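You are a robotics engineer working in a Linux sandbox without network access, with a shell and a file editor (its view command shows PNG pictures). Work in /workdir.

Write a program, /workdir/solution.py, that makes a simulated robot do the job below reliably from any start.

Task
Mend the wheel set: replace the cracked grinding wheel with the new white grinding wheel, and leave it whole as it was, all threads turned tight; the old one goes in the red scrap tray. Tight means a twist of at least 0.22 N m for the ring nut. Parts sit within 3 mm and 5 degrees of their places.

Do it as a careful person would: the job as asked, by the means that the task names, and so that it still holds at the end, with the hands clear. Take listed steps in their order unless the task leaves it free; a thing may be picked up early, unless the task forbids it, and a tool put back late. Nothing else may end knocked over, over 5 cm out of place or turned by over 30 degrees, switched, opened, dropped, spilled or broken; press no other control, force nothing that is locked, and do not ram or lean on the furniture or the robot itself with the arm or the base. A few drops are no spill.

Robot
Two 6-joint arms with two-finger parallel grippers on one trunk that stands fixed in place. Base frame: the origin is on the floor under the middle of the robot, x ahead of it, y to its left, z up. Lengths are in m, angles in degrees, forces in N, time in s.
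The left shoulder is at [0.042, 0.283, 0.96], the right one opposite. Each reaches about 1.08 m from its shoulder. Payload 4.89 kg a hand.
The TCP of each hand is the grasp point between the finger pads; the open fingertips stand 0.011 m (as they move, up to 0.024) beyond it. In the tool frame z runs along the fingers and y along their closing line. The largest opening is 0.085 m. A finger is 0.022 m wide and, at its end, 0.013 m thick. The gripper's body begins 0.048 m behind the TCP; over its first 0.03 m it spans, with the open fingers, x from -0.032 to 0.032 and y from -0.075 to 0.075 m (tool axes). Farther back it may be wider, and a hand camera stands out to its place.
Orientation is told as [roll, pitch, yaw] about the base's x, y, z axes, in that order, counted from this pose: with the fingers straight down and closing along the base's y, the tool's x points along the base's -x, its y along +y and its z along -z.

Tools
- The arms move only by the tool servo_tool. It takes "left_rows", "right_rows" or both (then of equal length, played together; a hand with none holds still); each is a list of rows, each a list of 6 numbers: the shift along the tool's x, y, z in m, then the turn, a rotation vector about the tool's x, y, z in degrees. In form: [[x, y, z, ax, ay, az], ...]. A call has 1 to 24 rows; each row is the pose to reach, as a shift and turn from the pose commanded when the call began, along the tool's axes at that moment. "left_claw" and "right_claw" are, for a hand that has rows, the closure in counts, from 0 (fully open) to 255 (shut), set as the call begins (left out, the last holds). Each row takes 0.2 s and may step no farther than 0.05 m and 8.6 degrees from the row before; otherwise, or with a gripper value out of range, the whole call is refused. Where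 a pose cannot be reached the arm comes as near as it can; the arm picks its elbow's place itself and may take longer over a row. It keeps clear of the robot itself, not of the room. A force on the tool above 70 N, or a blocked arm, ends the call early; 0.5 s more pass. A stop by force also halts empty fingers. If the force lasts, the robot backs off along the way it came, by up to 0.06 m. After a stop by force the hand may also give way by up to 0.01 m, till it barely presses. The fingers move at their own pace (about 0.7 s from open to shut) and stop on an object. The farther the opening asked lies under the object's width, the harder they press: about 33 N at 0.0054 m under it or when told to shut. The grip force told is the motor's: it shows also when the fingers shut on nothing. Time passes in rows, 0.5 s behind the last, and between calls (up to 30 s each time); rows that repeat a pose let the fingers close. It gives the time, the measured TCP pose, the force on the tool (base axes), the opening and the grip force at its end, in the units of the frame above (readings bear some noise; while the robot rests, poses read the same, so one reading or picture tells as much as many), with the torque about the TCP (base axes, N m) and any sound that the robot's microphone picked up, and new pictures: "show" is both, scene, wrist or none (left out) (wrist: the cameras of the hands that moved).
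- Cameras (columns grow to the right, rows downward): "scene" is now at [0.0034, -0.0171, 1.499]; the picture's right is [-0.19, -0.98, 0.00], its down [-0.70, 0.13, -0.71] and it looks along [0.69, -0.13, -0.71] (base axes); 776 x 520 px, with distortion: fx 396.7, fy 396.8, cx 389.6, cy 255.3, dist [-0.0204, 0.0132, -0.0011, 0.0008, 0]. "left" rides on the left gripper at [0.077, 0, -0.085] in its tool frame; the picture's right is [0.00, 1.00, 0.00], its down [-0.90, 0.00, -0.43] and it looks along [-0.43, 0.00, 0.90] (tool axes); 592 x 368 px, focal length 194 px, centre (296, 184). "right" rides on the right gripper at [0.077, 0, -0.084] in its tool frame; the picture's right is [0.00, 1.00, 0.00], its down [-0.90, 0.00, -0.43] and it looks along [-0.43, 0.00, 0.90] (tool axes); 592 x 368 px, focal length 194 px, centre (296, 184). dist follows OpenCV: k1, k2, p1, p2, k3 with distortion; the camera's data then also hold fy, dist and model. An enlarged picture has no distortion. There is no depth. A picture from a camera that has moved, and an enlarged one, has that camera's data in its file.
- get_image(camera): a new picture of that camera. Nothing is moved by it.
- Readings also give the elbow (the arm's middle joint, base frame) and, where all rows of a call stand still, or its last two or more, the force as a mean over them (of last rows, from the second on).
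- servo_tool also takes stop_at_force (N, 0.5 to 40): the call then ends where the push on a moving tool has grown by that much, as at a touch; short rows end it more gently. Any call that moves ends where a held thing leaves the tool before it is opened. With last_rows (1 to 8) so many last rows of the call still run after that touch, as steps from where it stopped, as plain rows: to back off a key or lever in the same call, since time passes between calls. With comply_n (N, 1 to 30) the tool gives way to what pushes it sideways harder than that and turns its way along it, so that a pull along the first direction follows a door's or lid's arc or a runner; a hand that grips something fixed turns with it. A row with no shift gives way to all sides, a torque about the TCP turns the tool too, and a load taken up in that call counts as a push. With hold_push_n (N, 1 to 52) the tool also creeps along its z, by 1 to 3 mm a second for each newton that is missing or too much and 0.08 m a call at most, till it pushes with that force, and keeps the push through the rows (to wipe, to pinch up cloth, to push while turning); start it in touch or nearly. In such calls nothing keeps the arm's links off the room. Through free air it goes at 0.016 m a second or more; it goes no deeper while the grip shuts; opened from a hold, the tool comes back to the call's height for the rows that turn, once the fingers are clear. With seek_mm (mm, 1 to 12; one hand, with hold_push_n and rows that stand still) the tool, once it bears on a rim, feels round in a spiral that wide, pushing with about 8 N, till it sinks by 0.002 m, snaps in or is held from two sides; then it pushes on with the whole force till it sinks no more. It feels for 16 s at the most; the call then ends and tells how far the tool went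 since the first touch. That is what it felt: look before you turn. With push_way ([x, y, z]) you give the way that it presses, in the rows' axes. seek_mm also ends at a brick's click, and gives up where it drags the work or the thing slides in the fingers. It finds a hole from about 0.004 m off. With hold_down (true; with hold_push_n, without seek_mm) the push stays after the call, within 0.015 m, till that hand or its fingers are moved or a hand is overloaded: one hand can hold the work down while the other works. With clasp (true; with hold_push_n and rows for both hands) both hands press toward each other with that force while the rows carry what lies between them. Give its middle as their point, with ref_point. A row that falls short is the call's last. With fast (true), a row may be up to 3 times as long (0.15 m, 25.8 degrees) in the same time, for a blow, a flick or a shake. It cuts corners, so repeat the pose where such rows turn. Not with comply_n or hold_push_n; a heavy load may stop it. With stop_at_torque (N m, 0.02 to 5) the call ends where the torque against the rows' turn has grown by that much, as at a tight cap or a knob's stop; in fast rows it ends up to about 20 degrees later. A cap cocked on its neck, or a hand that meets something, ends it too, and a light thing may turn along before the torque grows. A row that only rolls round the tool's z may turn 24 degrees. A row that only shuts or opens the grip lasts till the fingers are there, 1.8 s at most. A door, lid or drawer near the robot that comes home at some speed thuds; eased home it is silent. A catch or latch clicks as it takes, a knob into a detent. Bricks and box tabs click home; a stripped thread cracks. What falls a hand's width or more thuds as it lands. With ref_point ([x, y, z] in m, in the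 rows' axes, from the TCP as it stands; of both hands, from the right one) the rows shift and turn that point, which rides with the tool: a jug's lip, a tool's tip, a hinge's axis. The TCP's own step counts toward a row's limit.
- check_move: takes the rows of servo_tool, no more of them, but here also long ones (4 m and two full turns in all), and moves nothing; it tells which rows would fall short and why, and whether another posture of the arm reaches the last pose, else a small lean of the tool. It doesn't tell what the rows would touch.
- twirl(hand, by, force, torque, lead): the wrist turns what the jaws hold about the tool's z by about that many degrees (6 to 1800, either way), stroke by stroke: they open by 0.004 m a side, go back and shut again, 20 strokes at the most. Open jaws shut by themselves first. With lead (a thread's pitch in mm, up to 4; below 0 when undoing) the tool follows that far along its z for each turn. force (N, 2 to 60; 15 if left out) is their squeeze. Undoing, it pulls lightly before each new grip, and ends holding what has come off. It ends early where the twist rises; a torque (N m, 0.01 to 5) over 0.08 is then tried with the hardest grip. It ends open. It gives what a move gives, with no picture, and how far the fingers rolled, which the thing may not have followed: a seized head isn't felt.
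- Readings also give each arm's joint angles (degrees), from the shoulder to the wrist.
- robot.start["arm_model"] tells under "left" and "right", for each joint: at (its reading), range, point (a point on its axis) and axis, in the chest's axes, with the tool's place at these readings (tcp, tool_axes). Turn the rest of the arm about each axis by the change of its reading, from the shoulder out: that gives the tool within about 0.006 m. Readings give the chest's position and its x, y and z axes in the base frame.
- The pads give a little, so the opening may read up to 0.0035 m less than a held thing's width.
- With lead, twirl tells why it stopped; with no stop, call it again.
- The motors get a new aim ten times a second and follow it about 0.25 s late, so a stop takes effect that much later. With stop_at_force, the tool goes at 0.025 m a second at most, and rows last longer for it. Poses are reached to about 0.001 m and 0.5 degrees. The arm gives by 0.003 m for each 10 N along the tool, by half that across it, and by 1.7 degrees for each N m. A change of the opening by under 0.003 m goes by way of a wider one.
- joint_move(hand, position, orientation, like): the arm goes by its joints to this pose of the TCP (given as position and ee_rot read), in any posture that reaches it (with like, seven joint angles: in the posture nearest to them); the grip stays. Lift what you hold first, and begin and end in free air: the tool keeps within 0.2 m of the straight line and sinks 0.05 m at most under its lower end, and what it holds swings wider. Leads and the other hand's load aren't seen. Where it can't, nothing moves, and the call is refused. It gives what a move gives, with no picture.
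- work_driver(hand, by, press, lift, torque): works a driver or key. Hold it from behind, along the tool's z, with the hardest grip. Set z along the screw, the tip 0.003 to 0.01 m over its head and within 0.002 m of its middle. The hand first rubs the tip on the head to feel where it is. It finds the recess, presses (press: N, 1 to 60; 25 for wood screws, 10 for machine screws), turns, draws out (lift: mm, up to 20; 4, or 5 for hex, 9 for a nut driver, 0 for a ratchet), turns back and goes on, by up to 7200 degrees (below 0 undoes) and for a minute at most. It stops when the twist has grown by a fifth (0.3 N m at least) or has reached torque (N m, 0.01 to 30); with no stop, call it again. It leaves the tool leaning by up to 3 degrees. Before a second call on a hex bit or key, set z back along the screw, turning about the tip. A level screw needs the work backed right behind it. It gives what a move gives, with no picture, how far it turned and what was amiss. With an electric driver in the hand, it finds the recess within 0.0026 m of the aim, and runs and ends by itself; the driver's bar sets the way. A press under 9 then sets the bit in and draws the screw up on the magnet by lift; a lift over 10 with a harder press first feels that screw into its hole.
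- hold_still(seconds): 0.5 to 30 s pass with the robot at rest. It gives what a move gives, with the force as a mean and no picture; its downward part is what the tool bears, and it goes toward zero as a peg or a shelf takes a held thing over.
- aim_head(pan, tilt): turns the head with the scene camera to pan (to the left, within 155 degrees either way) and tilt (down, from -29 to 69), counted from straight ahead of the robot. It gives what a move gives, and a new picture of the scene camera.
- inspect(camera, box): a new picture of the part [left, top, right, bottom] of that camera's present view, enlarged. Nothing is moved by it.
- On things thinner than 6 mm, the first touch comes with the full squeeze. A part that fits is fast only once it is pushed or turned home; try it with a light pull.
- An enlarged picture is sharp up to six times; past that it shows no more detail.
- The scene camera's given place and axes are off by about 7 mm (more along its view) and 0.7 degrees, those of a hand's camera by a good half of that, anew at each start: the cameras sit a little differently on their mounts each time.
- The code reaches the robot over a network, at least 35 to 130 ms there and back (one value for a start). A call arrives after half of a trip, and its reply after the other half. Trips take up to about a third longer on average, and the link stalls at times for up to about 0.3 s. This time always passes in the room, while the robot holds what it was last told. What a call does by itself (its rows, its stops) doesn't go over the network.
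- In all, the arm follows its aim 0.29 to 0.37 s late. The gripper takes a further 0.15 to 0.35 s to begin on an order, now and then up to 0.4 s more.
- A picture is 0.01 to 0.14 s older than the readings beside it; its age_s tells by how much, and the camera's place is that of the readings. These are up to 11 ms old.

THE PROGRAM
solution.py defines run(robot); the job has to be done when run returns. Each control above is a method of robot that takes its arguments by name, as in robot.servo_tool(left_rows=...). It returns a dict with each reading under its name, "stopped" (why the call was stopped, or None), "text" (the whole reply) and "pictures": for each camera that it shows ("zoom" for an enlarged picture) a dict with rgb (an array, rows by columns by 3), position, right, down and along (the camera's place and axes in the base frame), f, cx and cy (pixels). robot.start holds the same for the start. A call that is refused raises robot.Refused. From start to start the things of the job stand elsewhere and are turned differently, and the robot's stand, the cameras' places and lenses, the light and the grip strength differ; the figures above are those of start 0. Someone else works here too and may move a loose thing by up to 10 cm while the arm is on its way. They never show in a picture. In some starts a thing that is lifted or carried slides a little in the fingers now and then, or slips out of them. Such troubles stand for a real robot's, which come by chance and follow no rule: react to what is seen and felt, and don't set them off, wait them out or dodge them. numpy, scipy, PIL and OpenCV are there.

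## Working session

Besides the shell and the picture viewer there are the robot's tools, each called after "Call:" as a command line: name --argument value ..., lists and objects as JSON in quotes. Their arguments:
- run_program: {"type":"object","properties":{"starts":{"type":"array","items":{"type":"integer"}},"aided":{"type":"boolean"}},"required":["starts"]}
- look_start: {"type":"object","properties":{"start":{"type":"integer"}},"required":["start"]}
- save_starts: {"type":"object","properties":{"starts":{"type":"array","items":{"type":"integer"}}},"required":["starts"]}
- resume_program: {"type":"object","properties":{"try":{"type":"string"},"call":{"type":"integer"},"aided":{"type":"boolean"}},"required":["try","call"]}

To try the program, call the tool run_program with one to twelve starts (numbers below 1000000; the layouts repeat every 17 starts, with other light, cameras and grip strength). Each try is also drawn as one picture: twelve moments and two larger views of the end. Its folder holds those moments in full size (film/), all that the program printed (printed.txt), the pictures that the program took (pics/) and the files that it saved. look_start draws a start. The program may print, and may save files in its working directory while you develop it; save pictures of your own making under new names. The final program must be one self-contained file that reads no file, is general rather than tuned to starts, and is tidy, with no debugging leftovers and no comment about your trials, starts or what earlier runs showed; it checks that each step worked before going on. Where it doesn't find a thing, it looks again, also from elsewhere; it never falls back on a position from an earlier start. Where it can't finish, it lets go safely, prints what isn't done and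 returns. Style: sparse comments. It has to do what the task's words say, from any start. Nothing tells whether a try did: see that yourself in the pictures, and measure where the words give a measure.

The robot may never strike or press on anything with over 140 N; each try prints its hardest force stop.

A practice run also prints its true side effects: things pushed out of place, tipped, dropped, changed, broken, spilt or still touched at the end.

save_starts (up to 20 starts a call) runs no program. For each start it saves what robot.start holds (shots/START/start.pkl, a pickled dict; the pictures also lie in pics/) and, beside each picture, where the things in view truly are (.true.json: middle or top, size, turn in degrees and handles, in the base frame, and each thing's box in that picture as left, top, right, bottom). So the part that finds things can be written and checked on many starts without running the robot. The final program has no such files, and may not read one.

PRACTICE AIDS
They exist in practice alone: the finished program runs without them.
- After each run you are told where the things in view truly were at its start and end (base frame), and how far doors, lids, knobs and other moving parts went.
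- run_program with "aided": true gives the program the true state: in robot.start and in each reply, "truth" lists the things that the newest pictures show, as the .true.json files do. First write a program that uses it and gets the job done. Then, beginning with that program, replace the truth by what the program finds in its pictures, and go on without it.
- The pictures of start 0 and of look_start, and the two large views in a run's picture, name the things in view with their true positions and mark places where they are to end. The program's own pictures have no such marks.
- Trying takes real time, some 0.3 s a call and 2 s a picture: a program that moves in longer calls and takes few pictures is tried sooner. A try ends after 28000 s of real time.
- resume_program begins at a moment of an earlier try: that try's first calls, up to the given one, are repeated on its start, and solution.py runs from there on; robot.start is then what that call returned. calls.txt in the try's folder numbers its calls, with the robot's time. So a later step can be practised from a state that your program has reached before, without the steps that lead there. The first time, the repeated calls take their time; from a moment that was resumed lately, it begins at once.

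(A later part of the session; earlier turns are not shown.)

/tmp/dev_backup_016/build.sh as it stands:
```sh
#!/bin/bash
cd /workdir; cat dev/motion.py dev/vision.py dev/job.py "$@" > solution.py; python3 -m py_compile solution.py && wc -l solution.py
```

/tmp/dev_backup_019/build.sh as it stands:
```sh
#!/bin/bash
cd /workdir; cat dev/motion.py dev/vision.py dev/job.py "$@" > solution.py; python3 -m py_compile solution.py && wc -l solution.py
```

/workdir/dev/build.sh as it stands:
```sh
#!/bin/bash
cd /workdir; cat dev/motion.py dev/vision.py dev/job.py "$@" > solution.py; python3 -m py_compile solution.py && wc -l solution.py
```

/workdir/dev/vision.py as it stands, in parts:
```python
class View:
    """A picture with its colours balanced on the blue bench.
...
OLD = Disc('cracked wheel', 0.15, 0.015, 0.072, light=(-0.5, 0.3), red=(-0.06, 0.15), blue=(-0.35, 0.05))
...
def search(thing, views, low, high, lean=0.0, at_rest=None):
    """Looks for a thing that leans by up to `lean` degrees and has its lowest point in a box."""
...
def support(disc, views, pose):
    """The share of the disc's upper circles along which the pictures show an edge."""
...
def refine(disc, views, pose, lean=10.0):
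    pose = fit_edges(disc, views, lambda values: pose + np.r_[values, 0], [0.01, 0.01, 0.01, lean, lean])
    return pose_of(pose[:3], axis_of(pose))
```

```bash
cd /workdir; sed -n 420,810p dev/job.py
```

```text
        arms, pose, posts = self.arms, self.poses[disc], self.posts(disc)
        grips = {hand: arms.aim[hand] for hand in hands}
        spin = 0 if yaw is None else yaw - yaw_of(grips[hands[0]][1])
        tilt = max(tilt_of(pose), 0.1)
        righting = -pose[3:] / tilt * (min(tilt, 60) if disc.is_wheel else np.clip(tilt - 50, 0, 35))
        rows = int(np.ceil(max(1, apart(pose, goal) / 0.012, (abs(spin) + np.linalg.norm(righting)) / 6)))
        steps, needs = [], []
        for share in np.linspace(0, 1, rows + 1):
            swing = turn(UP * spin * share) @ turn(righting * share)
            middle = pose[:3] + (goal[:3] - pose[:3]) * share
            step = {hand: (middle + swing @ (place - pose[:3]), swing @ axes) for hand, (place, axes) in grips.items()}
            points = [hand_points(arms.opening(hand)) @ axes.T + place for hand, (place, axes) in step.items()]
            points = np.vstack(points + [(disc_points(disc, pose) - pose[:3]) @ swing.T + middle])
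            near = np.linalg.norm(points[:, None, :2] - posts[:, :2], axis=2) < posts[:, 2] + 0.012
            floors = np.where(near, posts[:, 4], self.top + TRAY.thickness * (disc.is_wheel and len(hands) == 1)).max(1)
            needs.append(middle[2] + (floors - points[:, 2]).max() + 0.01)
            steps.append((step, middle))
        order = np.arange(rows + 1)
        heights = (np.array(needs) - 0.018 * np.abs(order[:, None] - order)).max(1)
        heights[0], heights[-1] = max(heights[0], pose[2]), max(heights[-1], goal[2] + 0.01)
        path = [{hand: (place + UP * (height - middle[2]), axes) for hand, (place, axes) in step.items()}
                for (step, middle), height in zip(steps, heights)]
        lifted = not arms.move(path[0], step=0.006, rest=1) and self.still_holds(disc, hands)
        if lifted and not arms.play({hand: [step[hand] for step in path[1:] + path[-1:] * 2] for hand in hands}):
            self.poses[disc] = pose_of(at(goal, heights[-1]))
            return self.still_holds(disc, hands)
        self.poses[disc] = pose_of(pose[:3] + np.mean([arms.pose(hand)[0] - grips[hand][0] for hand in hands], axis=0))
        return False

    def still_holds(self, disc, hands):
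        if len(hands) == 1:
            return self.holds(hands[0], self.grip_width(disc))
        return all(self.arms.force(hand)[1] * SIDE[hand] > 8 for hand in hands)

    def back_off(self, hand):
        position, axes = self.arms.aim[hand]
        self.arms.go(hand, position - axes[:, 2] * 0.03, step=0.01)
        self.rise(hand)

    def let_go(self, disc, hands):
        arms = self.arms
        if len(hands) == 1:
            self.loosen(disc, hands[0])
            self.back_off(hands[0])
        else:
            self.load = None
            wide = {hand: (arms.pose(hand)[0] + [0, 0.012 * SIDE[hand], 0], arms.aim[hand][1]) for hand in hands}
            if arms.move(wide, step=0.003):
                arms.move(wide, step=0.003)
            self.rise(*hands)

    def shift(self, hands, by, **options):
        aim = self.arms.aim
        return self.arms.move({hand: (aim[hand][0] + by, aim[hand][1]) for hand in hands}, **options)

    def set_down(self, disc, hands):
        """Lowers a disc, if it is still held, until it touches something, and lets go."""
        pose = self.poses[disc]
        self.poses[disc] = self.level(pose, disc)
        if self.still_holds(disc, hands):
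            self.shift(hands, UP * (self.poses[disc][2] - pose[2] - 0.002), step=0.002, rest=1, stop_at_force=4)
        else:
            print(f'The {disc.name} has slipped from the grip.')
        if self.arms.opening(hands[0]) < 0.005:
            self.load = None
            self.back_off(hands[0])
        else:
            self.let_go(disc, hands)

    def put_down(self, disc, hands, goal, yaw=None):
        """Carries a held disc to a place and lets go of it there. False if it did not get there."""
        arrived = self.carry(disc, hands, goal, yaw)
        self.set_down(disc, hands)
        return arrived

    def lay_aside(self, disc, hands):
        return self.put_down(disc, hands, self.level(self.free_spot(disc), disc), None if disc.is_wheel else 0)

    def on_bench(self, disc):
        return abs(self.poses[disc][2] - self.level(self.hub, disc)[2]) < 0.001 and tilt_of(self.poses[disc]) < 1

    def on_shaft(self, disc, pose):
        """Whether the shaft is in the bore. A wheel may hang on its tip; a ring has to be nearly level."""
        if disc.is_wheel:
            return apart(pose, self.hub) < 0.014
        low = pose[2] < self.top + SHAFT_TOP + disc.thickness / 2 + (0.001 if disc is NUT else -0.003)
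        return low and apart(pose, self.hub) < 0.004 and tilt_of(pose) < 12

    def grip_on_hub(self, ring, bottom, yaw=0):
        """Grips the ring whose underside is at this height on the shaft, clear of the part below."""
        arms, hand, width = self.arms, self.hand, 2 * ring.radius
        goal = at(self.hub, bottom + 0.0018 + tip_reach(width)), down(yaw)
        self.poses[ring] = pose_of(at(self.hub, bottom + ring.thickness / 2))
        if np.linalg.norm(arms.aim[hand][0] - goal[0]) < 0.01 and arms.opening(hand) > width + 0.008:
            stopped = arms.roll(hand, yaw_of(arms.aim[hand][1]) - yaw) or arms.settle({hand: goal}, step=0.01)
        else:
            stopped = self.travel({hand: goal}, width + 0.018)
        if not stopped and self.grip(ring, hand):
            return True
        self.let_go(ring, [hand])
        return False

    def nut_bottom(self):
        return self.arms.pose(self.hand)[0][2] - tip_reach(2 * NUT.radius) - 0.0018

    def nut_is_free(self):
        """Tries the held nut with a light pull."""
        before = self.nut_bottom()
        self.shift([self.hand], UP * 0.003, rest=3)
        free = self.nut_bottom() - before > 0.0015
        self.shift([self.hand], UP * -0.003, rest=1)
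        return free

    def unscrew(self, bottom):
        """Undoes the nut, whose underside is at this height. True if it ends free in the hand."""
        for _ in range(12):
            if not self.grip_on_hub(NUT, bottom, -STROKE / 2):
                return False
            self.arms.roll(self.hand, -STROKE, -LEAD, rest=2)
            bottom = min(bottom + LEAD, self.top + SHAFT_TOP - 0.001)
            self.poses[NUT] = pose_of(at(self.hub, bottom + NUT.thickness / 2))
            if bottom > self.top + SHAFT_TOP - 0.003 and self.nut_is_free():
                return True
            self.loosen(NUT, self.hand)
        raise Stuck('the ring nut does not come off')

    def feel_bottom(self, ring):
        """The height of the underside of a ring that is on the shaft."""
        return self.feel(self.poses[ring][2] + ring.thickness / 2, slack=0.02) - ring.thickness

    def loose_on_hub(self, ring, bottom):
        return self.unscrew(bottom) if ring is NUT else self.grip_on_hub(ring, bottom)

    def take_off(self, ring, bottom=None):
        self.loose_on_hub(ring, self.top + SEATS[ring] if bottom is None else bottom)
        for _ in range(TRIES):
            if self.load:
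                self.lay_aside(*self.load)
            pose = self.find(ring)
            if self.on_bench(ring) and apart(pose, self.free_spot(ring)) < 0.03:
                return
            if self.on_shaft(ring, pose):
                self.loose_on_hub(ring, self.feel_bottom(ring))
            else:
                self.pick(ring, self.hand_for(pose))
        raise Stuck(f'the {ring.name} could not be laid aside')

    def balance(self):
        """Turns and shifts the clasping hands until all four fingers bear alike; on two, a wheel would swing."""
        arms = self.arms
        for _ in range(8):
            excess = np.mean([arms.force(hand)[1] * SIDE[hand] for hand in HANDS]) - CLASP_FORCE
            twists = {hand: arms.last[hand + '_wrist_torque'][2] for hand in HANDS}
            if not self.still_holds(NEW, HANDS) or abs(excess) < 4 and max(map(abs, twists.values())) < 0.25:
                break
            arms.move({hand: (position + [0, SIDE[hand] * excess * 0.0003, 0], turn(UP * 1.7 * twists[hand]) @ axes)
                       for hand, (position, axes) in arms.aim.items()}, rest=3)
        return self.still_holds(NEW, HANDS)

    def clasp(self, wheel):
        """Takes a level wheel between both hands. False if it is no longer there."""
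        arms, pose = self.arms, self.poses[wheel]
        above, beside = (clasp_poses(pose[:3] + UP * height, wheel.radius + 0.008) for height in (0.03, 0))
        if not self.travel(above, CLASP_OPENING) and self.still_there(wheel, self.hand):
            if not arms.settle(beside, within=0.001, step=0.005, stop_at_force=8):
                arms.move(clasp_poses(pose[:3], wheel.radius - 0.01), step=0.003, rest=3)
                if self.balance() and not self.shift(HANDS, UP * 0.004, rest=3) and self.balance():
                    self.poses[wheel], self.load = pose_of(pose[:3] + UP * 0.004), (wheel, HANDS)
                    return True
                print(f'The clasp on the {wheel.name} did not hold.')
                self.let_go(wheel, HANDS)
        self.rise(*HANDS)
        return False

    def align(self, wheel):
        """Looks at the clasped wheel and brings it level over the shaft."""
        for attempt in range(5):
            if not self.balance():
                return False
            view, guess = self.look(self.hand), self.poses[wheel]
            pose, score = search(wheel, [view], guess[:3] - [0.02, 0.02, 0.04], guess[:3] + [0.02, 0.02, 0.01], lean=15)
            if score < 0.35:
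                return False
            pose = self.poses[wheel] = refine(wheel, [view], pose)
            if apart(pose, self.hub) < 0.001 and tilt_of(pose) < 1.5 or attempt == 4:
                return True
            goal, swing = at(self.hub, max(pose[2], guess[2])), turn(-pose[3:] * (tilt_of(pose) > 1.5))
            aims = {hand: (goal + swing @ (position - pose[:3]), swing @ axes)
                    for hand, (position, axes) in self.arms.aim.items()}
            if self.arms.move(aims, step=0.004, rest=3):
                return False
            self.poses[wheel] = pose_of(goal)

    def in_tray(self, pose):
        tray = self.poses[TRAY]
        inside = np.abs(turn(-tray[3:]) @ (pose[:3] - tray[:3]))[:2] < TRAY.half - OLD.radius + 0.003
        return inside.all() and tilt_of(pose) < 5 and pose[2] < self.top + TRAY_FLOOR + OLD.thickness

    def scrap_wheel(self):
        for _ in range(TRIES):
            tray, pose = self.find_tray(), self.find(OLD)
            if self.in_tray(pose):
                return
            if self.on_shaft(OLD, pose):
                if tilt_of(pose) > 3:
                    self.press_down(OLD)
                elif self.clasp(OLD):
                    self.lay_aside(OLD, HANDS)
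            else:
                hand = nearer_hand(pose, tray)
                if self.pick(OLD, hand):
                    self.put_down(OLD, [hand], self.level(tray, OLD, TRAY_FLOOR))
        raise Stuck('the cracked wheel is not in the tray')

    def press_down(self, disc):
        """Presses a part down the shaft, high side first."""
        axis = axis_of(self.poses[disc])
        yaw = np.degrees(np.arctan2(axis[1], axis[0])) % 180 - 90
        self.feel(self.top + SEATS[disc] + disc.thickness, yaw, 20, 0.06 if disc.is_wheel else 0.034)

    def is_home(self, disc):
        """Whether a part shows all round at its seat, and is felt at its height both ways."""
        seat = self.seat(disc)
        face = seat[:3] + UP * disc.thickness / 2
        for yaw in (90, -90):
            view = self.look_at(seat, yaw)
            near_half = face + ROUND[ROUND @ (view.position - face) > 0] * (disc.radius + disc.inner) / 2
            if sample(view.looks_like(disc), view.project(near_half)[None]).mean() < 0.45:
                return False
        if any(abs(self.feel(face[2], yaw, 6) - face[2]) > 0.0018 for yaw in (-90, 0)):
            return False
        self.poses[disc] = seat
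        return True

    def lower_wheel(self):
        """Clasps the white wheel and lowers it over the shaft. False if it did not get that far."""
        if not self.clasp(NEW):
            return False
        seat = self.seat(NEW)
        if not (self.carry(NEW, HANDS, seat) and self.align(NEW)):
            self.set_down(NEW, HANDS)
            return False
        self.shift(HANDS, UP * (seat[2] - self.poses[NEW][2]), step=0.003, rest=1, stop_at_force=12)
        self.poses[NEW] = seat
        self.let_go(NEW, HANDS)
        return True

    def mount_wheel(self):
        for _ in range(TRIES):
            pose = self.find(NEW)
            if self.on_shaft(NEW, pose):
                self.press_down(NEW)
                if self.is_home(NEW):
                    return
            elif self.on_bench(NEW) and apart(pose, self.free_spot(NEW)) < 0.02:
                if self.lower_wheel() and self.is_home(NEW):
                    return
            else:
                hand = nearer_hand(pose, self.free_spot(NEW))
                if self.pick(NEW, hand):
                    self.lay_aside(NEW, [hand])
        raise Stuck('the white wheel is not on the hub')

    def in_hand(self, ring):
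        """Where a held ring should be, and where the camera shows it. It can slide and swivel between the pads."""
        view, (position, axes) = self.look(self.hand), self.arms.pose(self.hand)
        held = pose_of(position + axes[:, 2] * (tip_reach(2 * ring.radius) + 0.0015 - ring.thickness / 2), -axes[:, 2])
        seen = fit_edges(ring, [view], lambda slip: held + np.r_[slip[:3], 0, slip[3], 0], [0.005, 0.002, 0.005, 5])
        return held, np.r_[seen[0], held[1], seen[2:]] if support(ring, [view], seen) > 0.45 else held

    def thread_on(self, ring):
        """Brings a held ring over the shaft and lowers it. False if it was lost or has slid too far."""
        arms, hand = self.arms, self.hand
        seat = self.seat(ring) + np.r_[UP * 0.007 * (ring is NUT), 0, 0, 0]
        if not self.carry(ring, [hand], seat, 0):
            self.set_down(ring, [hand])
            return False
        held, pose = self.in_hand(ring)
        if tilt_of(pose) > 10 or apart(pose, held) > 0.007:
            print(f'The {ring.name} has slid in the fingers.')
            self.shift([hand], UP * 0.012)
            self.poses[ring] = pose_of(held[:3] + UP * 0.012)
            self.lay_aside(ring, [hand])
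            return False
        height = max(pose[2], self.top + SHAFT_TOP + 0.006 + ring.thickness / 2)
        arms.settle({hand: (arms.pose(hand)[0] + at(self.hub, height) - pose[:3], down())}, step=0.004)
        self.shift([hand], UP * (seat[2] - height - 0.002), step=0.003, rest=1, stop_at_force=4 if ring is NUT else 10)
        self.poses[ring] = seat
        if ring is NUT:
            self.loosen(ring, hand)
        else:
            self.let_go(ring, [hand])
        return True

    def bring_ring(self, ring):
        """Takes a ring that was just found to the shaft. One that lies badly is only laid flat within reach."""
        pose, hand = self.poses[ring], self.hand_for(self.poses[ring])
        if not self.pick(ring, hand):
            return False
        if hand == self.hand and tilt_of(pose) < 6 and self.arms.aim[hand][1][2, 2] < -0.99:
            return self.thread_on(ring)
        self.lay_aside(ring, [hand])
        return False

    def mount_ring(self, ring):
        for _ in range(TRIES):
            if self.on_shaft(ring, self.find(ring)):
                self.press_down(ring)
            elif not self.bring_ring(ring):
                continue
            if self.is_home(ring):
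                return
        raise Stuck(f'the {ring.name} is not in its place')

    def mount_nut(self):
        for _ in range(TRIES):
            if self.on_shaft(NUT, self.find(NUT)):
                if self.screw_on(self.feel_bottom(NUT)):
                    return
                self.take_off(NUT, self.feel_bottom(NUT))
            elif self.bring_ring(NUT) and self.screw_on(self.top + SHAFT_TOP - 0.002):
                return
        raise Stuck('the ring nut is not tight')

    def twist(self):
        readings = [self.arms.call('hold_still', seconds=0.5)[self.hand + '_wrist_torque'][2] for _ in range(4)]
        return float(np.mean(readings))

    def screw_on(self, bottom):
        """Runs the nut down from this height of its underside and tightens it. True if it is tight and home."""
        arms, hand, home, caught = self.arms, self.hand, self.top + SEATS[NUT], False
        for stroke in range(11):
            if not self.grip_on_hub(NUT, bottom, STROKE / 2):
                break
            if not caught:
                self.shift([hand], UP * -0.001)
            snug = arms.roll(hand, STROKE, LEAD, step_turn=12, rest=2, stop_at_torque=0.15)
            caught = caught or snug or not self.nut_is_free()
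            if caught:
                bottom = home if snug else max(home, bottom - LEAD)
            self.loosen(NUT, hand)
            if snug and self.tighten():
                return True
            if not caught and stroke == 2:
                break
        self.let_go(NUT, [hand])
        return False

    def tighten(self):
        arms, hand, home = self.arms, self.hand, self.top + SEATS[NUT]
        twist = 0.0
        if self.grip_on_hub(NUT, home, 60):
            idle = self.twist()
            for _ in range(30):
                arms.roll(hand, 3.0, rest=2)
                if arms.last[hand + '_wrist_torque'][2] - idle > 0.24:
                    twist, before = self.twist(), twist
                    if twist > ENOUGH or TIGHT < twist < before + 0.01:
                        break
        self.let_go(NUT, [hand])
        top = self.top + STACK_TOP
        return twist > TIGHT and abs(self.feel(top) - top) < 0.0015

    def mend(self):
        steps = [('look the bench over', self.survey)]
        steps += [(f'take off the {ring.name}', partial(self.take_off, ring)) for ring in (NUT, SPACER, FLANGE)]
        steps += [('scrap the cracked wheel', self.scrap_wheel), ('fit the white wheel', self.mount_wheel)]
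        steps += [(f'fit the {ring.name}', partial(self.mount_ring, ring)) for ring in (FLANGE, SPACER)]
        steps += [('screw on the ring nut', self.mount_nut), ('check the tray', self.scrap_wheel)]
        for index, (_, step) in enumerate(steps):
            try:
                step()
            except (Stuck, ValueError, self.arms.robot.Refused) as trouble:
                print(f'Stopped: {trouble}. Not done:', ', '.join(name for name, _ in steps[index:]) + '.')
                if self.load:
                    self.set_down(*self.load)
                break
        else:
            print('The white wheel is on, the ring nut is tight and the cracked wheel is in the tray.')
        self.rest(*HANDS)


def run(robot):
    Job(robot).mend()
```

```bash
cd /workdir; cat dev/lib.py dev/inject.py dev/harness.py dev/hook.py dev/inj.sh dev/tr.sh dev/lint.py; ls shots | head -80; ls shots/500
```

```text
import pickle, json, time
exec(open('/workdir/dev/motion.py').read()); exec(open('/workdir/dev/vision.py').read())
def heading(d): return np.array([np.cos(np.radians(d)), np.sin(np.radians(d)), 0.0])
np.set_printoptions(precision=4, suppress=True, linewidth=200)
NAMES = {'cracked grinding wheel': OLD, 'white grinding wheel': NEW, 'wheel flange': FLANGE, 'spacer ring': SPACER, 'ring nut': NUT, 'red scrap tray': TRAY}
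def clear_of(S, cam):
    vs = [view_of(s) for s in S if s['cam'] == cam and 'calibrate' in s['tag']]
    return clear_of_gripper(vs)
def view_of(s, mount=None, clear=True):
    p = dict(s['pic']); p['rgb'] = cv2.imdecode(p['jpg'], 1)[..., ::-1]
    v = View(p, np.zeros(6) if mount is None else mount, clear); v.rgb = p['rgb']; return v
def draw(v, items, scale=2, box=None, edges=False):
    im = cv2.resize(np.ascontiguousarray(v.rgb[..., ::-1]), None, fx=scale, fy=scale, interpolation=cv2.INTER_CUBIC)
    def dot(px, col):
        for x, y in px:
            if abs(x) < 5000 and abs(y) < 5000: cv2.circle(im, (int((x + .5) * scale), int((y + .5) * scale)), 0, col, -1)
    if edges: dot(v.edges()[0], (0, 255, 255))
    for th, pose in items:
        if pose is None: continue
        if th is TRAY: pts = th.wall()
        else: pts = np.vstack([np.array([heading(a) for a in range(0, 360, 4)]) * r + UP * h for r, h, _ in th.circles()])
        dot(v.project(pts @ turn(pose[3:]).T + pose[:3]), (255, 0, 255))
    if box is not None: im = im[int(box[1] * scale):int(box[3] * scale), int(box[0] * scale):int(box[2] * scale)]
    return im
def tile(ims, cols, out='/tmp/m.png'):
    h = max(i.shape[0] for i in ims); w = max(i.shape[1] for i in ims)
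    W = np.zeros((h * ((len(ims) + cols - 1) // cols), w * cols, 3), np.uint8)
    for j, i in enumerate(ims): W[j // cols * h:j // cols * h + i.shape[0], j % cols * w:j % cols * w + i.shape[1]] = i
    cv2.imwrite(out, W)


# ---- practice only: lets go of a carried part on purpose, to exercise the recoveries ----
_play = Arms.play; _INJ = dict(n=0, rng=None)
def _play2(self, paths, claws=None, **options):
    hands = list(paths); rows = len(paths[hands[0]])
    if _INJ['rng'] is None: _INJ['rng'] = np.random.default_rng([_SEED, int(1e4 * abs(self.robot.start['left_position'][0])), int(1e4 * abs(self.robot.start['right_position'][1]))])
    rng = _INJ['rng']
    if _STACK and _STACK[-1].startswith('carry') and sys._getframe(1).f_code.co_name == 'carry' and _INJ['n'] < _MAX and rng.random() < _P[len(hands) - 1]:
        _INJ['n'] += 1; k = int(rng.integers(1, rows)); job = _J[0]; disc = job.load[0]
        if any('thread_on' in s or 'lower_wheel' in s for s in _STACK) and rng.random() < _LATE: k = max(1, rows - int(rng.integers(2, 6)))
        elif not disc.is_wheel and not any('thread_on' in s for s in _STACK) and rng.random() < _EDGE:
            stopped = _play(self, paths)
            if stopped: return stopped
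            h = hands[0]; p0 = self.aim[h][0]; _p('   INJECT EDGE', _STACK[-1])
            self.go(h, at(p0, job.top + 0.15)); self.move({h: (at(p0, job.top + 0.15), down(90 * SIDE[h]) @ turn([0, 80, 0]))})
            self.go(h, at(p0, job.top + 0.045), step=0.005, stop_at_force=4); self.claw(h, 0); self.go(h, at(p0, job.top + 0.15)); self.move({h: (at(p0, job.top + 0.15), down())}, {h: 255}, rest=4)
            return 'the held thing left the tool'
        stopped = _play(self, {h: p[:k] for h, p in paths.items()})
        if stopped: return stopped
        _p('   INJECT', _STACK[-1], 'row', k, 'of', rows)
        if len(hands) == 1:
            h = hands[0]; _play(self, {h: [self.aim[h]]}, {h: counts(self.opening(h) + 0.012)}); _play(self, {h: [self.aim[h]]}, {h: 255})
        else: _play(self, {h: [(self.pose(h)[0] + [0, 0.002 * SIDE[h], 0], self.aim[h][1])] * 3 for h in hands})
        return 'the held thing left the tool'
    return _play(self, paths, claws, **options)
Arms.play = _play2
_SEED, _MAX, _P, _LATE, _EDGE = 3, 4, (0.35, 0.3), 0.9, 0.7


# ---- practice harness (not part of the final program) ----
import pickle, sys, traceback
np.set_printoptions(precision=4, suppress=True, linewidth=220)
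_N = {'cracked grinding wheel': OLD, 'white grinding wheel': NEW, 'wheel flange': FLANGE, 'spacer ring': SPACER, 'ring nut': NUT, 'red scrap tray': TRAY}
_LOG = open('trace.txt', 'w'); _T = {}; _SHOTS = []; _D = [0]; _J = []; _C = [0]; _STACK = []; _KEYS = set()
def _p(*a): print('  ' * _D[0] + ' '.join(str(x) for x in a), file=_LOG, flush=True)
def _f(x):
    if isinstance(x, (Disc, Tray)): return x.name
    if isinstance(x, np.ndarray) and x.size <= 6: return str(x.round(4).tolist()) if x.size != 6 else '%s t%.1f' % (x[:3].round(4).tolist(), tilt_of(x))
    if isinstance(x, (float, np.floating)): return '%.4f' % x
    if isinstance(x, (tuple, list)): return '(' + ', '.join(_f(y) for y in x) + ')'
    if isinstance(x, (str, int, bool, np.bool_, type(None))): return str(x)
    return '.'
def _upd(o):
    for t in o.get('truth', []):
        if 'centre' not in t: continue
        old = _T.get(t['name'])
        if old is not None and (np.linalg.norm(np.array(old['centre']) - t['centre']) > 0.0018 or abs(old['tilt'] - t['tilt']) > 1): _p('   TRUTH', t['name'], t['centre'], t['yaw'], t['tilt'])
        _T[t['name']] = t
def _err(th, pose):
    for n, x in _N.items():
        if x is th and n in _T and pose is not None: return 'err %s tilt %d' % (((pose[:3] - _T[n]['centre']) * 1000).round(1).tolist(), _T[n]['tilt'])
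    return ''
_call = Arms.call
def _call2(self, name, **args):
    o = _call(self, name, **args); _C[0] += 1; _upd(o)
    for cam, p in (o.get('pictures') or {}).items():
        p = dict(p); p['jpg'] = cv2.imencode('.png', p.pop('rgb')[..., ::-1])[1]; cam = args.get('camera', cam)
        _SHOTS.append(dict(tag='/'.join(_STACK), cam=cam, pic=p, truth={k: dict(v) for k, v in _T.items()}, seen=[t['name'] for t in o.get('truth', [])], pose={h: self.pose(h) for h in HANDS}, opening={h: self.opening(h) for h in HANDS}, mount=_J[0].mounts[cam].copy(), top=_J[0].top, hub=_J[0].hub, stand=_J[0].stand, poses={k.name: v for k, v in _J[0].poses.items()}))
        _p('   pic', len(_SHOTS) - 1, cam)
    for k in o:
        if k not in _KEYS and not k.startswith('stopped') and 'reach' not in k: _KEYS.add(k); _C[0] > 1 and _p('   NEWKEY', k, str(o[k])[:80] if k not in ('truth', 'pictures') else '')
    if 'out of reach' in o.get('text', ''): _p('   REACH', [l for l in o['text'].split('\n') if 'out of reach' in l])
    snd = [l for l in o.get('text', '').split('\n') if 'sound' in l or 'hear' in l]
    if o.get('stopped') or snd or _VERBOSE & set(s.split()[0] for s in _STACK[-1:]) and 'left_position' in o:
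        hs = [h for h in HANDS if h + '_rows' in args] or [_J[0].hand]
        _p('   c%d t%.0f' % (_C[0], o.get('time_s', 0)), *['%s %s y%.0f F%s Tz%.2f g%.0f w%.4f' % (h[0], self.pose(h)[0].tolist(), yaw_of(self.pose(h)[1]), self.force(h).round(0).tolist(), o[h + '_wrist_torque'][2], o[h + '_grasp_force'], self.opening(h)) for h in hs], (o.get('stopped') or '')[8:75], *snd)
    return o
Arms.call = _call2
_VERBOSE = {'balance', 'carry', 'put_down', 'clasp', 'align', 'thread_on', 'lower_wheel', 'tighten', 'screw_on', 'pick'}
def _wrap(cls, name):
    fn = getattr(cls, name)
    def w(self, *a, **k):
        head = name + ' ' + ' '.join(_f(x) for x in a)
        _p(head); _D[0] += 1; _STACK.append(name + ' ' + ' '.join(x.name for x in a if isinstance(x, Disc)))
        try: r = fn(self, *a, **k)
        finally: _D[0] -= 1; _STACK.pop()
        extra = _err(a[0], self.poses.get(a[0])) + ' ' + _f(self.poses.get(a[0])) if name in ('find', 'align') else _err(TRAY, r) if name == 'find_tray' else _err(a[0], r[0]) + _err(a[0], r[1]) if name == 'in_hand' else ''
        if r is not None: _p('  =>', name, _f(r), extra)
        if name == 'survey': _p('  hub', self.hub, 'top', self.top, 'hand', self.hand, _err(OLD, self.poses[OLD]), {c: (m * [1e3, 1e3, 1e3, 1, 1, 1]).round(1).tolist() for c, m in self.mounts.items()})
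        return r
    setattr(cls, name, w)
for _n in 'survey find find_tray feel free_spot sight_wheel calibrate still_there'.split(): _wrap(Bench, _n)
for _n in 'pick plan_grip carry put_down in_hand unscrew balance nut_is_free take_off clasp align scrap_wheel press_down is_home lower_wheel bring_ring mount_nut mount_wheel thread_on mount_ring screw_on tighten'.split(): _wrap(Job, _n)
def _wrapf(name):
    fn = globals()[name]
    def w(th, *a, **k):
        r = fn(th, *a, **k); pose = r[0] if isinstance(r, tuple) else r if name != 'support' else None
        _p('   ' + name, th.name, _f(r), _err(th, pose)); return r
    globals()[name] = w
for _n in ('search', 'nudge', 'fit_edges', 'support'): _wrapf(_n)
def run(robot):
    _upd(robot.start); j = Job(robot); _J.append(j)
    try: j.mend(); _HOOK(j) if '_HOOK' in globals() else None
    except Exception: traceback.print_exc(); _p(traceback.format_exc())
    finally: pickle.dump(_SHOTS, open('shots.pkl', 'wb')); print('calls', _C[0], 'pics', len(_SHOTS), 'time', j.arms.last['time_s'])


# ---- practice only: measures the twist that the nut holds ----
def _HOOK(job):
    arms, hand = job.arms, job.hand
    if NUT not in job.poses or not job.on_shaft(NUT, job.poses[NUT]): return
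    if not job.grip_on_hub(NUT, job.top + SEATS[NUT], -60): return
    out = []
    for _ in range(16):
        arms.roll(hand, -3.0, rest=2); out.append(round(arms.last[hand + '_wrist_torque'][2], 2))
    print('undo torque', out)
    job.let_go(NUT, [hand]); job.rest(*HANDS)
#!/bin/bash
for r in /workdir/runs/$1_*; do echo "== ${r##*/}"; grep -E "INJECT|=> (carry|pick|clasp|align|is_home|still_there|screw_on|tighten|unscrew|balance) False|REACH|press_down|=> find " $r/trace.txt | sed 's/^ *//' | python3 -c "
import sys,re
inj=False
for l in sys.stdin:
    l=l.strip()
    if l.startswith('=> find'):
        m=re.search(r't([\d.]+) err \[(.*?)\] tilt (\d+)',l); e=max(abs(float(x)) for x in m[2].split(','))
        if inj or e>3 or float(m[1])>3: print('     ',l[:l.rindex('[')])
        inj=False
    elif 'carry False' in l:
        if not inj: print('   slip')
        inj=True
    else: print('  ',l[:100]); inj=True
"; done | cut -c1-110
#!/bin/bash
# tr.sh run from-regex n [verbose]
f=/workdir/runs/$1/trace.txt
if [ -z "$4" ]; then X="pic [0-9]|fit_edges|plan_grip|free_spot| c[0-9]+ t[0-9]+ .*w0\.[0-9]+ *$"; else X="plan_grip|free_spot"; fi
awk -v r="$2" '$0~r{p=1} p' $f | grep -v -E "$X" | sed 's/the force on the tool changed by as much.*/FORCE/; s/the held thing left.*/LEFT/; s/\.0,/,/g; s/\.0\]/]/g; s/^ *//' | cut -c1-190 | head -${3:-100}
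import ast,collections,builtins
src=open('/workdir/solution.py').read(); t=ast.parse(src)
loads=collections.Counter(n.id for n in ast.walk(t) if isinstance(n,ast.Name) and isinstance(n.ctx,ast.Load))
attrs=collections.Counter(n.attr for n in ast.walk(t) if isinstance(n,ast.Attribute) and isinstance(n.ctx,ast.Load))
stores=set(n.id for n in ast.walk(t) if isinstance(n,ast.Name) and not isinstance(n.ctx,ast.Load))|{a.arg for n in ast.walk(t) if isinstance(n,ast.arguments) for a in n.args+[x for x in (n.vararg,n.kwarg) if x]}|{n.name for n in ast.walk(t) if isinstance(n,(ast.FunctionDef,ast.ClassDef,ast.ExceptHandler))}|{a.asname or a.name for n in ast.walk(t) if isinstance(n,(ast.Import,ast.ImportFrom)) for a in n.names}
print('undefined',[n for n in loads if n not in stores and not hasattr(builtins,n)])
print('unused globals',[n for n in stores if not loads[n] and not attrs[n]])
print('unused attrs',{n.attr for n in ast.walk(t) if isinstance(n,ast.Attribute) and isinstance(n.ctx,ast.Store) and not attrs[n.attr]})
for f in ast.walk(t):
    if isinstance(f,ast.FunctionDef):
        L={n.id for n in ast.walk(f) if isinstance(n,ast.Name) and isinstance(n.ctx,ast.Load)}
        S={n.id for n in ast.walk(f) if isinstance(n,ast.Name) and isinstance(n.ctx,ast.Store)}|{a.arg for a in f.args.args}
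        u=S-L-{'_','self'}
        if u: print(f.name,u)
0
1
10
11
12
13
14
15
16
2
3
4
5
500
501
502
503
504
505
506
507
508
509
510
511
512
513
514
515
516
517
518
519
520
521
522
523
524
525
526
527
528
529
530
531
532
533
534
535
536
537
538
539
540
541
542
543
544
545
546
547
548
549
550
551
552
553
554
555
556
557
558
559
6
7
8
9
pics
start.pkl
```

```bash
cd /workdir; nproc; ls shots/500/pics; cat > /tmp/t12.py <<'EOF'
import sys
exec(open('/workdir/dev/lib.py').read()); exec(open('/workdir/dev/job.py').read())
from multiprocessing import Pool
def one(n):
    cv2.setNumThreads(1)
    s = pickle.load(open(f'/workdir/shots/{n}/start.pkl','rb'))
    v = View(s['pictures']['scene'], np.zeros(6))
    pose, score = search(OLD, [v], np.array([0.45,-0.5,0.65]), np.array([1.05,0.5,0.9]))
    p2 = refine(OLD, [v], pose, lean=0.01); sup = support(OLD, [v], p2)
    import glob
    t = json.load(open(glob.glob(f'/workdir/shots/{n}/pics/*scene*.true.json')[0]))
    things = t if isinstance(t, list) else t.get('things', t.get('truth'))
    c = [x for x in things if x['name'].startswith('cracked')]
    err = (p2[:3]-c[0]['centre'])*1000 if c else None
    return n, round(score,2), round(sup,2), None if err is None else err.round(0).tolist()
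if __name__ == '__main__':
    with Pool(4) as p:
        R = p.map(one, list(range(17))+list(range(500,560)))
    for r in sorted(R, key=lambda r: r[2])[:14]: print(r)
    print()
    for r in sorted(R, key=lambda r: r[1])[:14]: print(r)
    print(np.abs([r[3] for r in R if r[3] and r[1]>0.33 and r[2]>0.55]).max(0))
EOF
OMP_NUM_THREADS=1 timeout 500 python3 /tmp/t12.py
```

```text
2
000_left.json
000_left.png
000_left.true.json
000_right.json
000_right.png
000_right.true.json
000_scene.json
000_scene.png
000_scene.true.json
(526, 0.41, 0.64, [11.0, -6.0, -23.0])
(535, 0.42, 0.65, [9.0, 0.0, -8.0])
(551, 0.45, 0.65, [19.0, 5.0, -6.0])
(501, 0.43, 0.67, [1.0, 9.0, 6.0])
(513, 0.43, 0.67, [31.0, -7.0, -21.0])
(527, 0.45, 0.67, [14.0, 0.0, 8.0])
(549, 0.45, 0.67, [10.0, 9.0, -13.0])
(540, 0.41, 0.68, [8.0, 11.0, -2.0])
(16, 0.46, 0.69, [17.0, 12.0, -14.0])
(536, 0.46, 0.69, [-0.0, -4.0, 0.0])
(542, 0.42, 0.69, [-1.0, -5.0, -30.0])
(10, 0.44, 0.71, [16.0, -9.0, -13.0])
(511, 0.44, 0.71, [18.0, 14.0, -14.0])
(530, 0.45, 0.71, [0.0, -9.0, -9.0])

(526, 0.41, 0.64, [11.0, -6.0, -23.0])
(540, 0.41, 0.68, [8.0, 11.0, -2.0])
(535, 0.42, 0.65, [9.0, 0.0, -8.0])
(542, 0.42, 0.69, [-1.0, -5.0, -30.0])
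(501, 0.43, 0.67, [1.0, 9.0, 6.0])
(512, 0.43, 0.74, [9.0, 11.0, -13.0])
(513, 0.43, 0.67, [31.0, -7.0, -21.0])
(534, 0.43, 0.75, [22.0, -11.0, -9.0])
(10, 0.44, 0.71, [16.0, -9.0, -13.0])
(500, 0.44, 0.79, [24.0, -9.0, -10.0])
(508, 0.44, 0.72, [3.0, 19.0, -0.0])
(511, 0.44, 0.71, [18.0, 14.0, -14.0])
(547, 0.44, 0.75, [10.0, -4.0, -22.0])
(515, 0.45, 0.74, [5.0, 17.0, -16.0])
[31. 35. 33.]
```

```bash
cd /workdir; sed -i 's/^_SEED, _MAX, _P, _LATE, _EDGE = .*/_SEED, _MAX, _P, _LATE, _EDGE = 4, 3, (0.35, 0.3), 0.7, 0.3/' dev/inject.py; tail -1 dev/inject.py; dev/build.sh dev/harness.py dev/inject.py
```

```text
_SEED, _MAX, _P, _LATE, _EDGE = 4, 3, (0.35, 0.3), 0.7, 0.3
1361 solution.py
```

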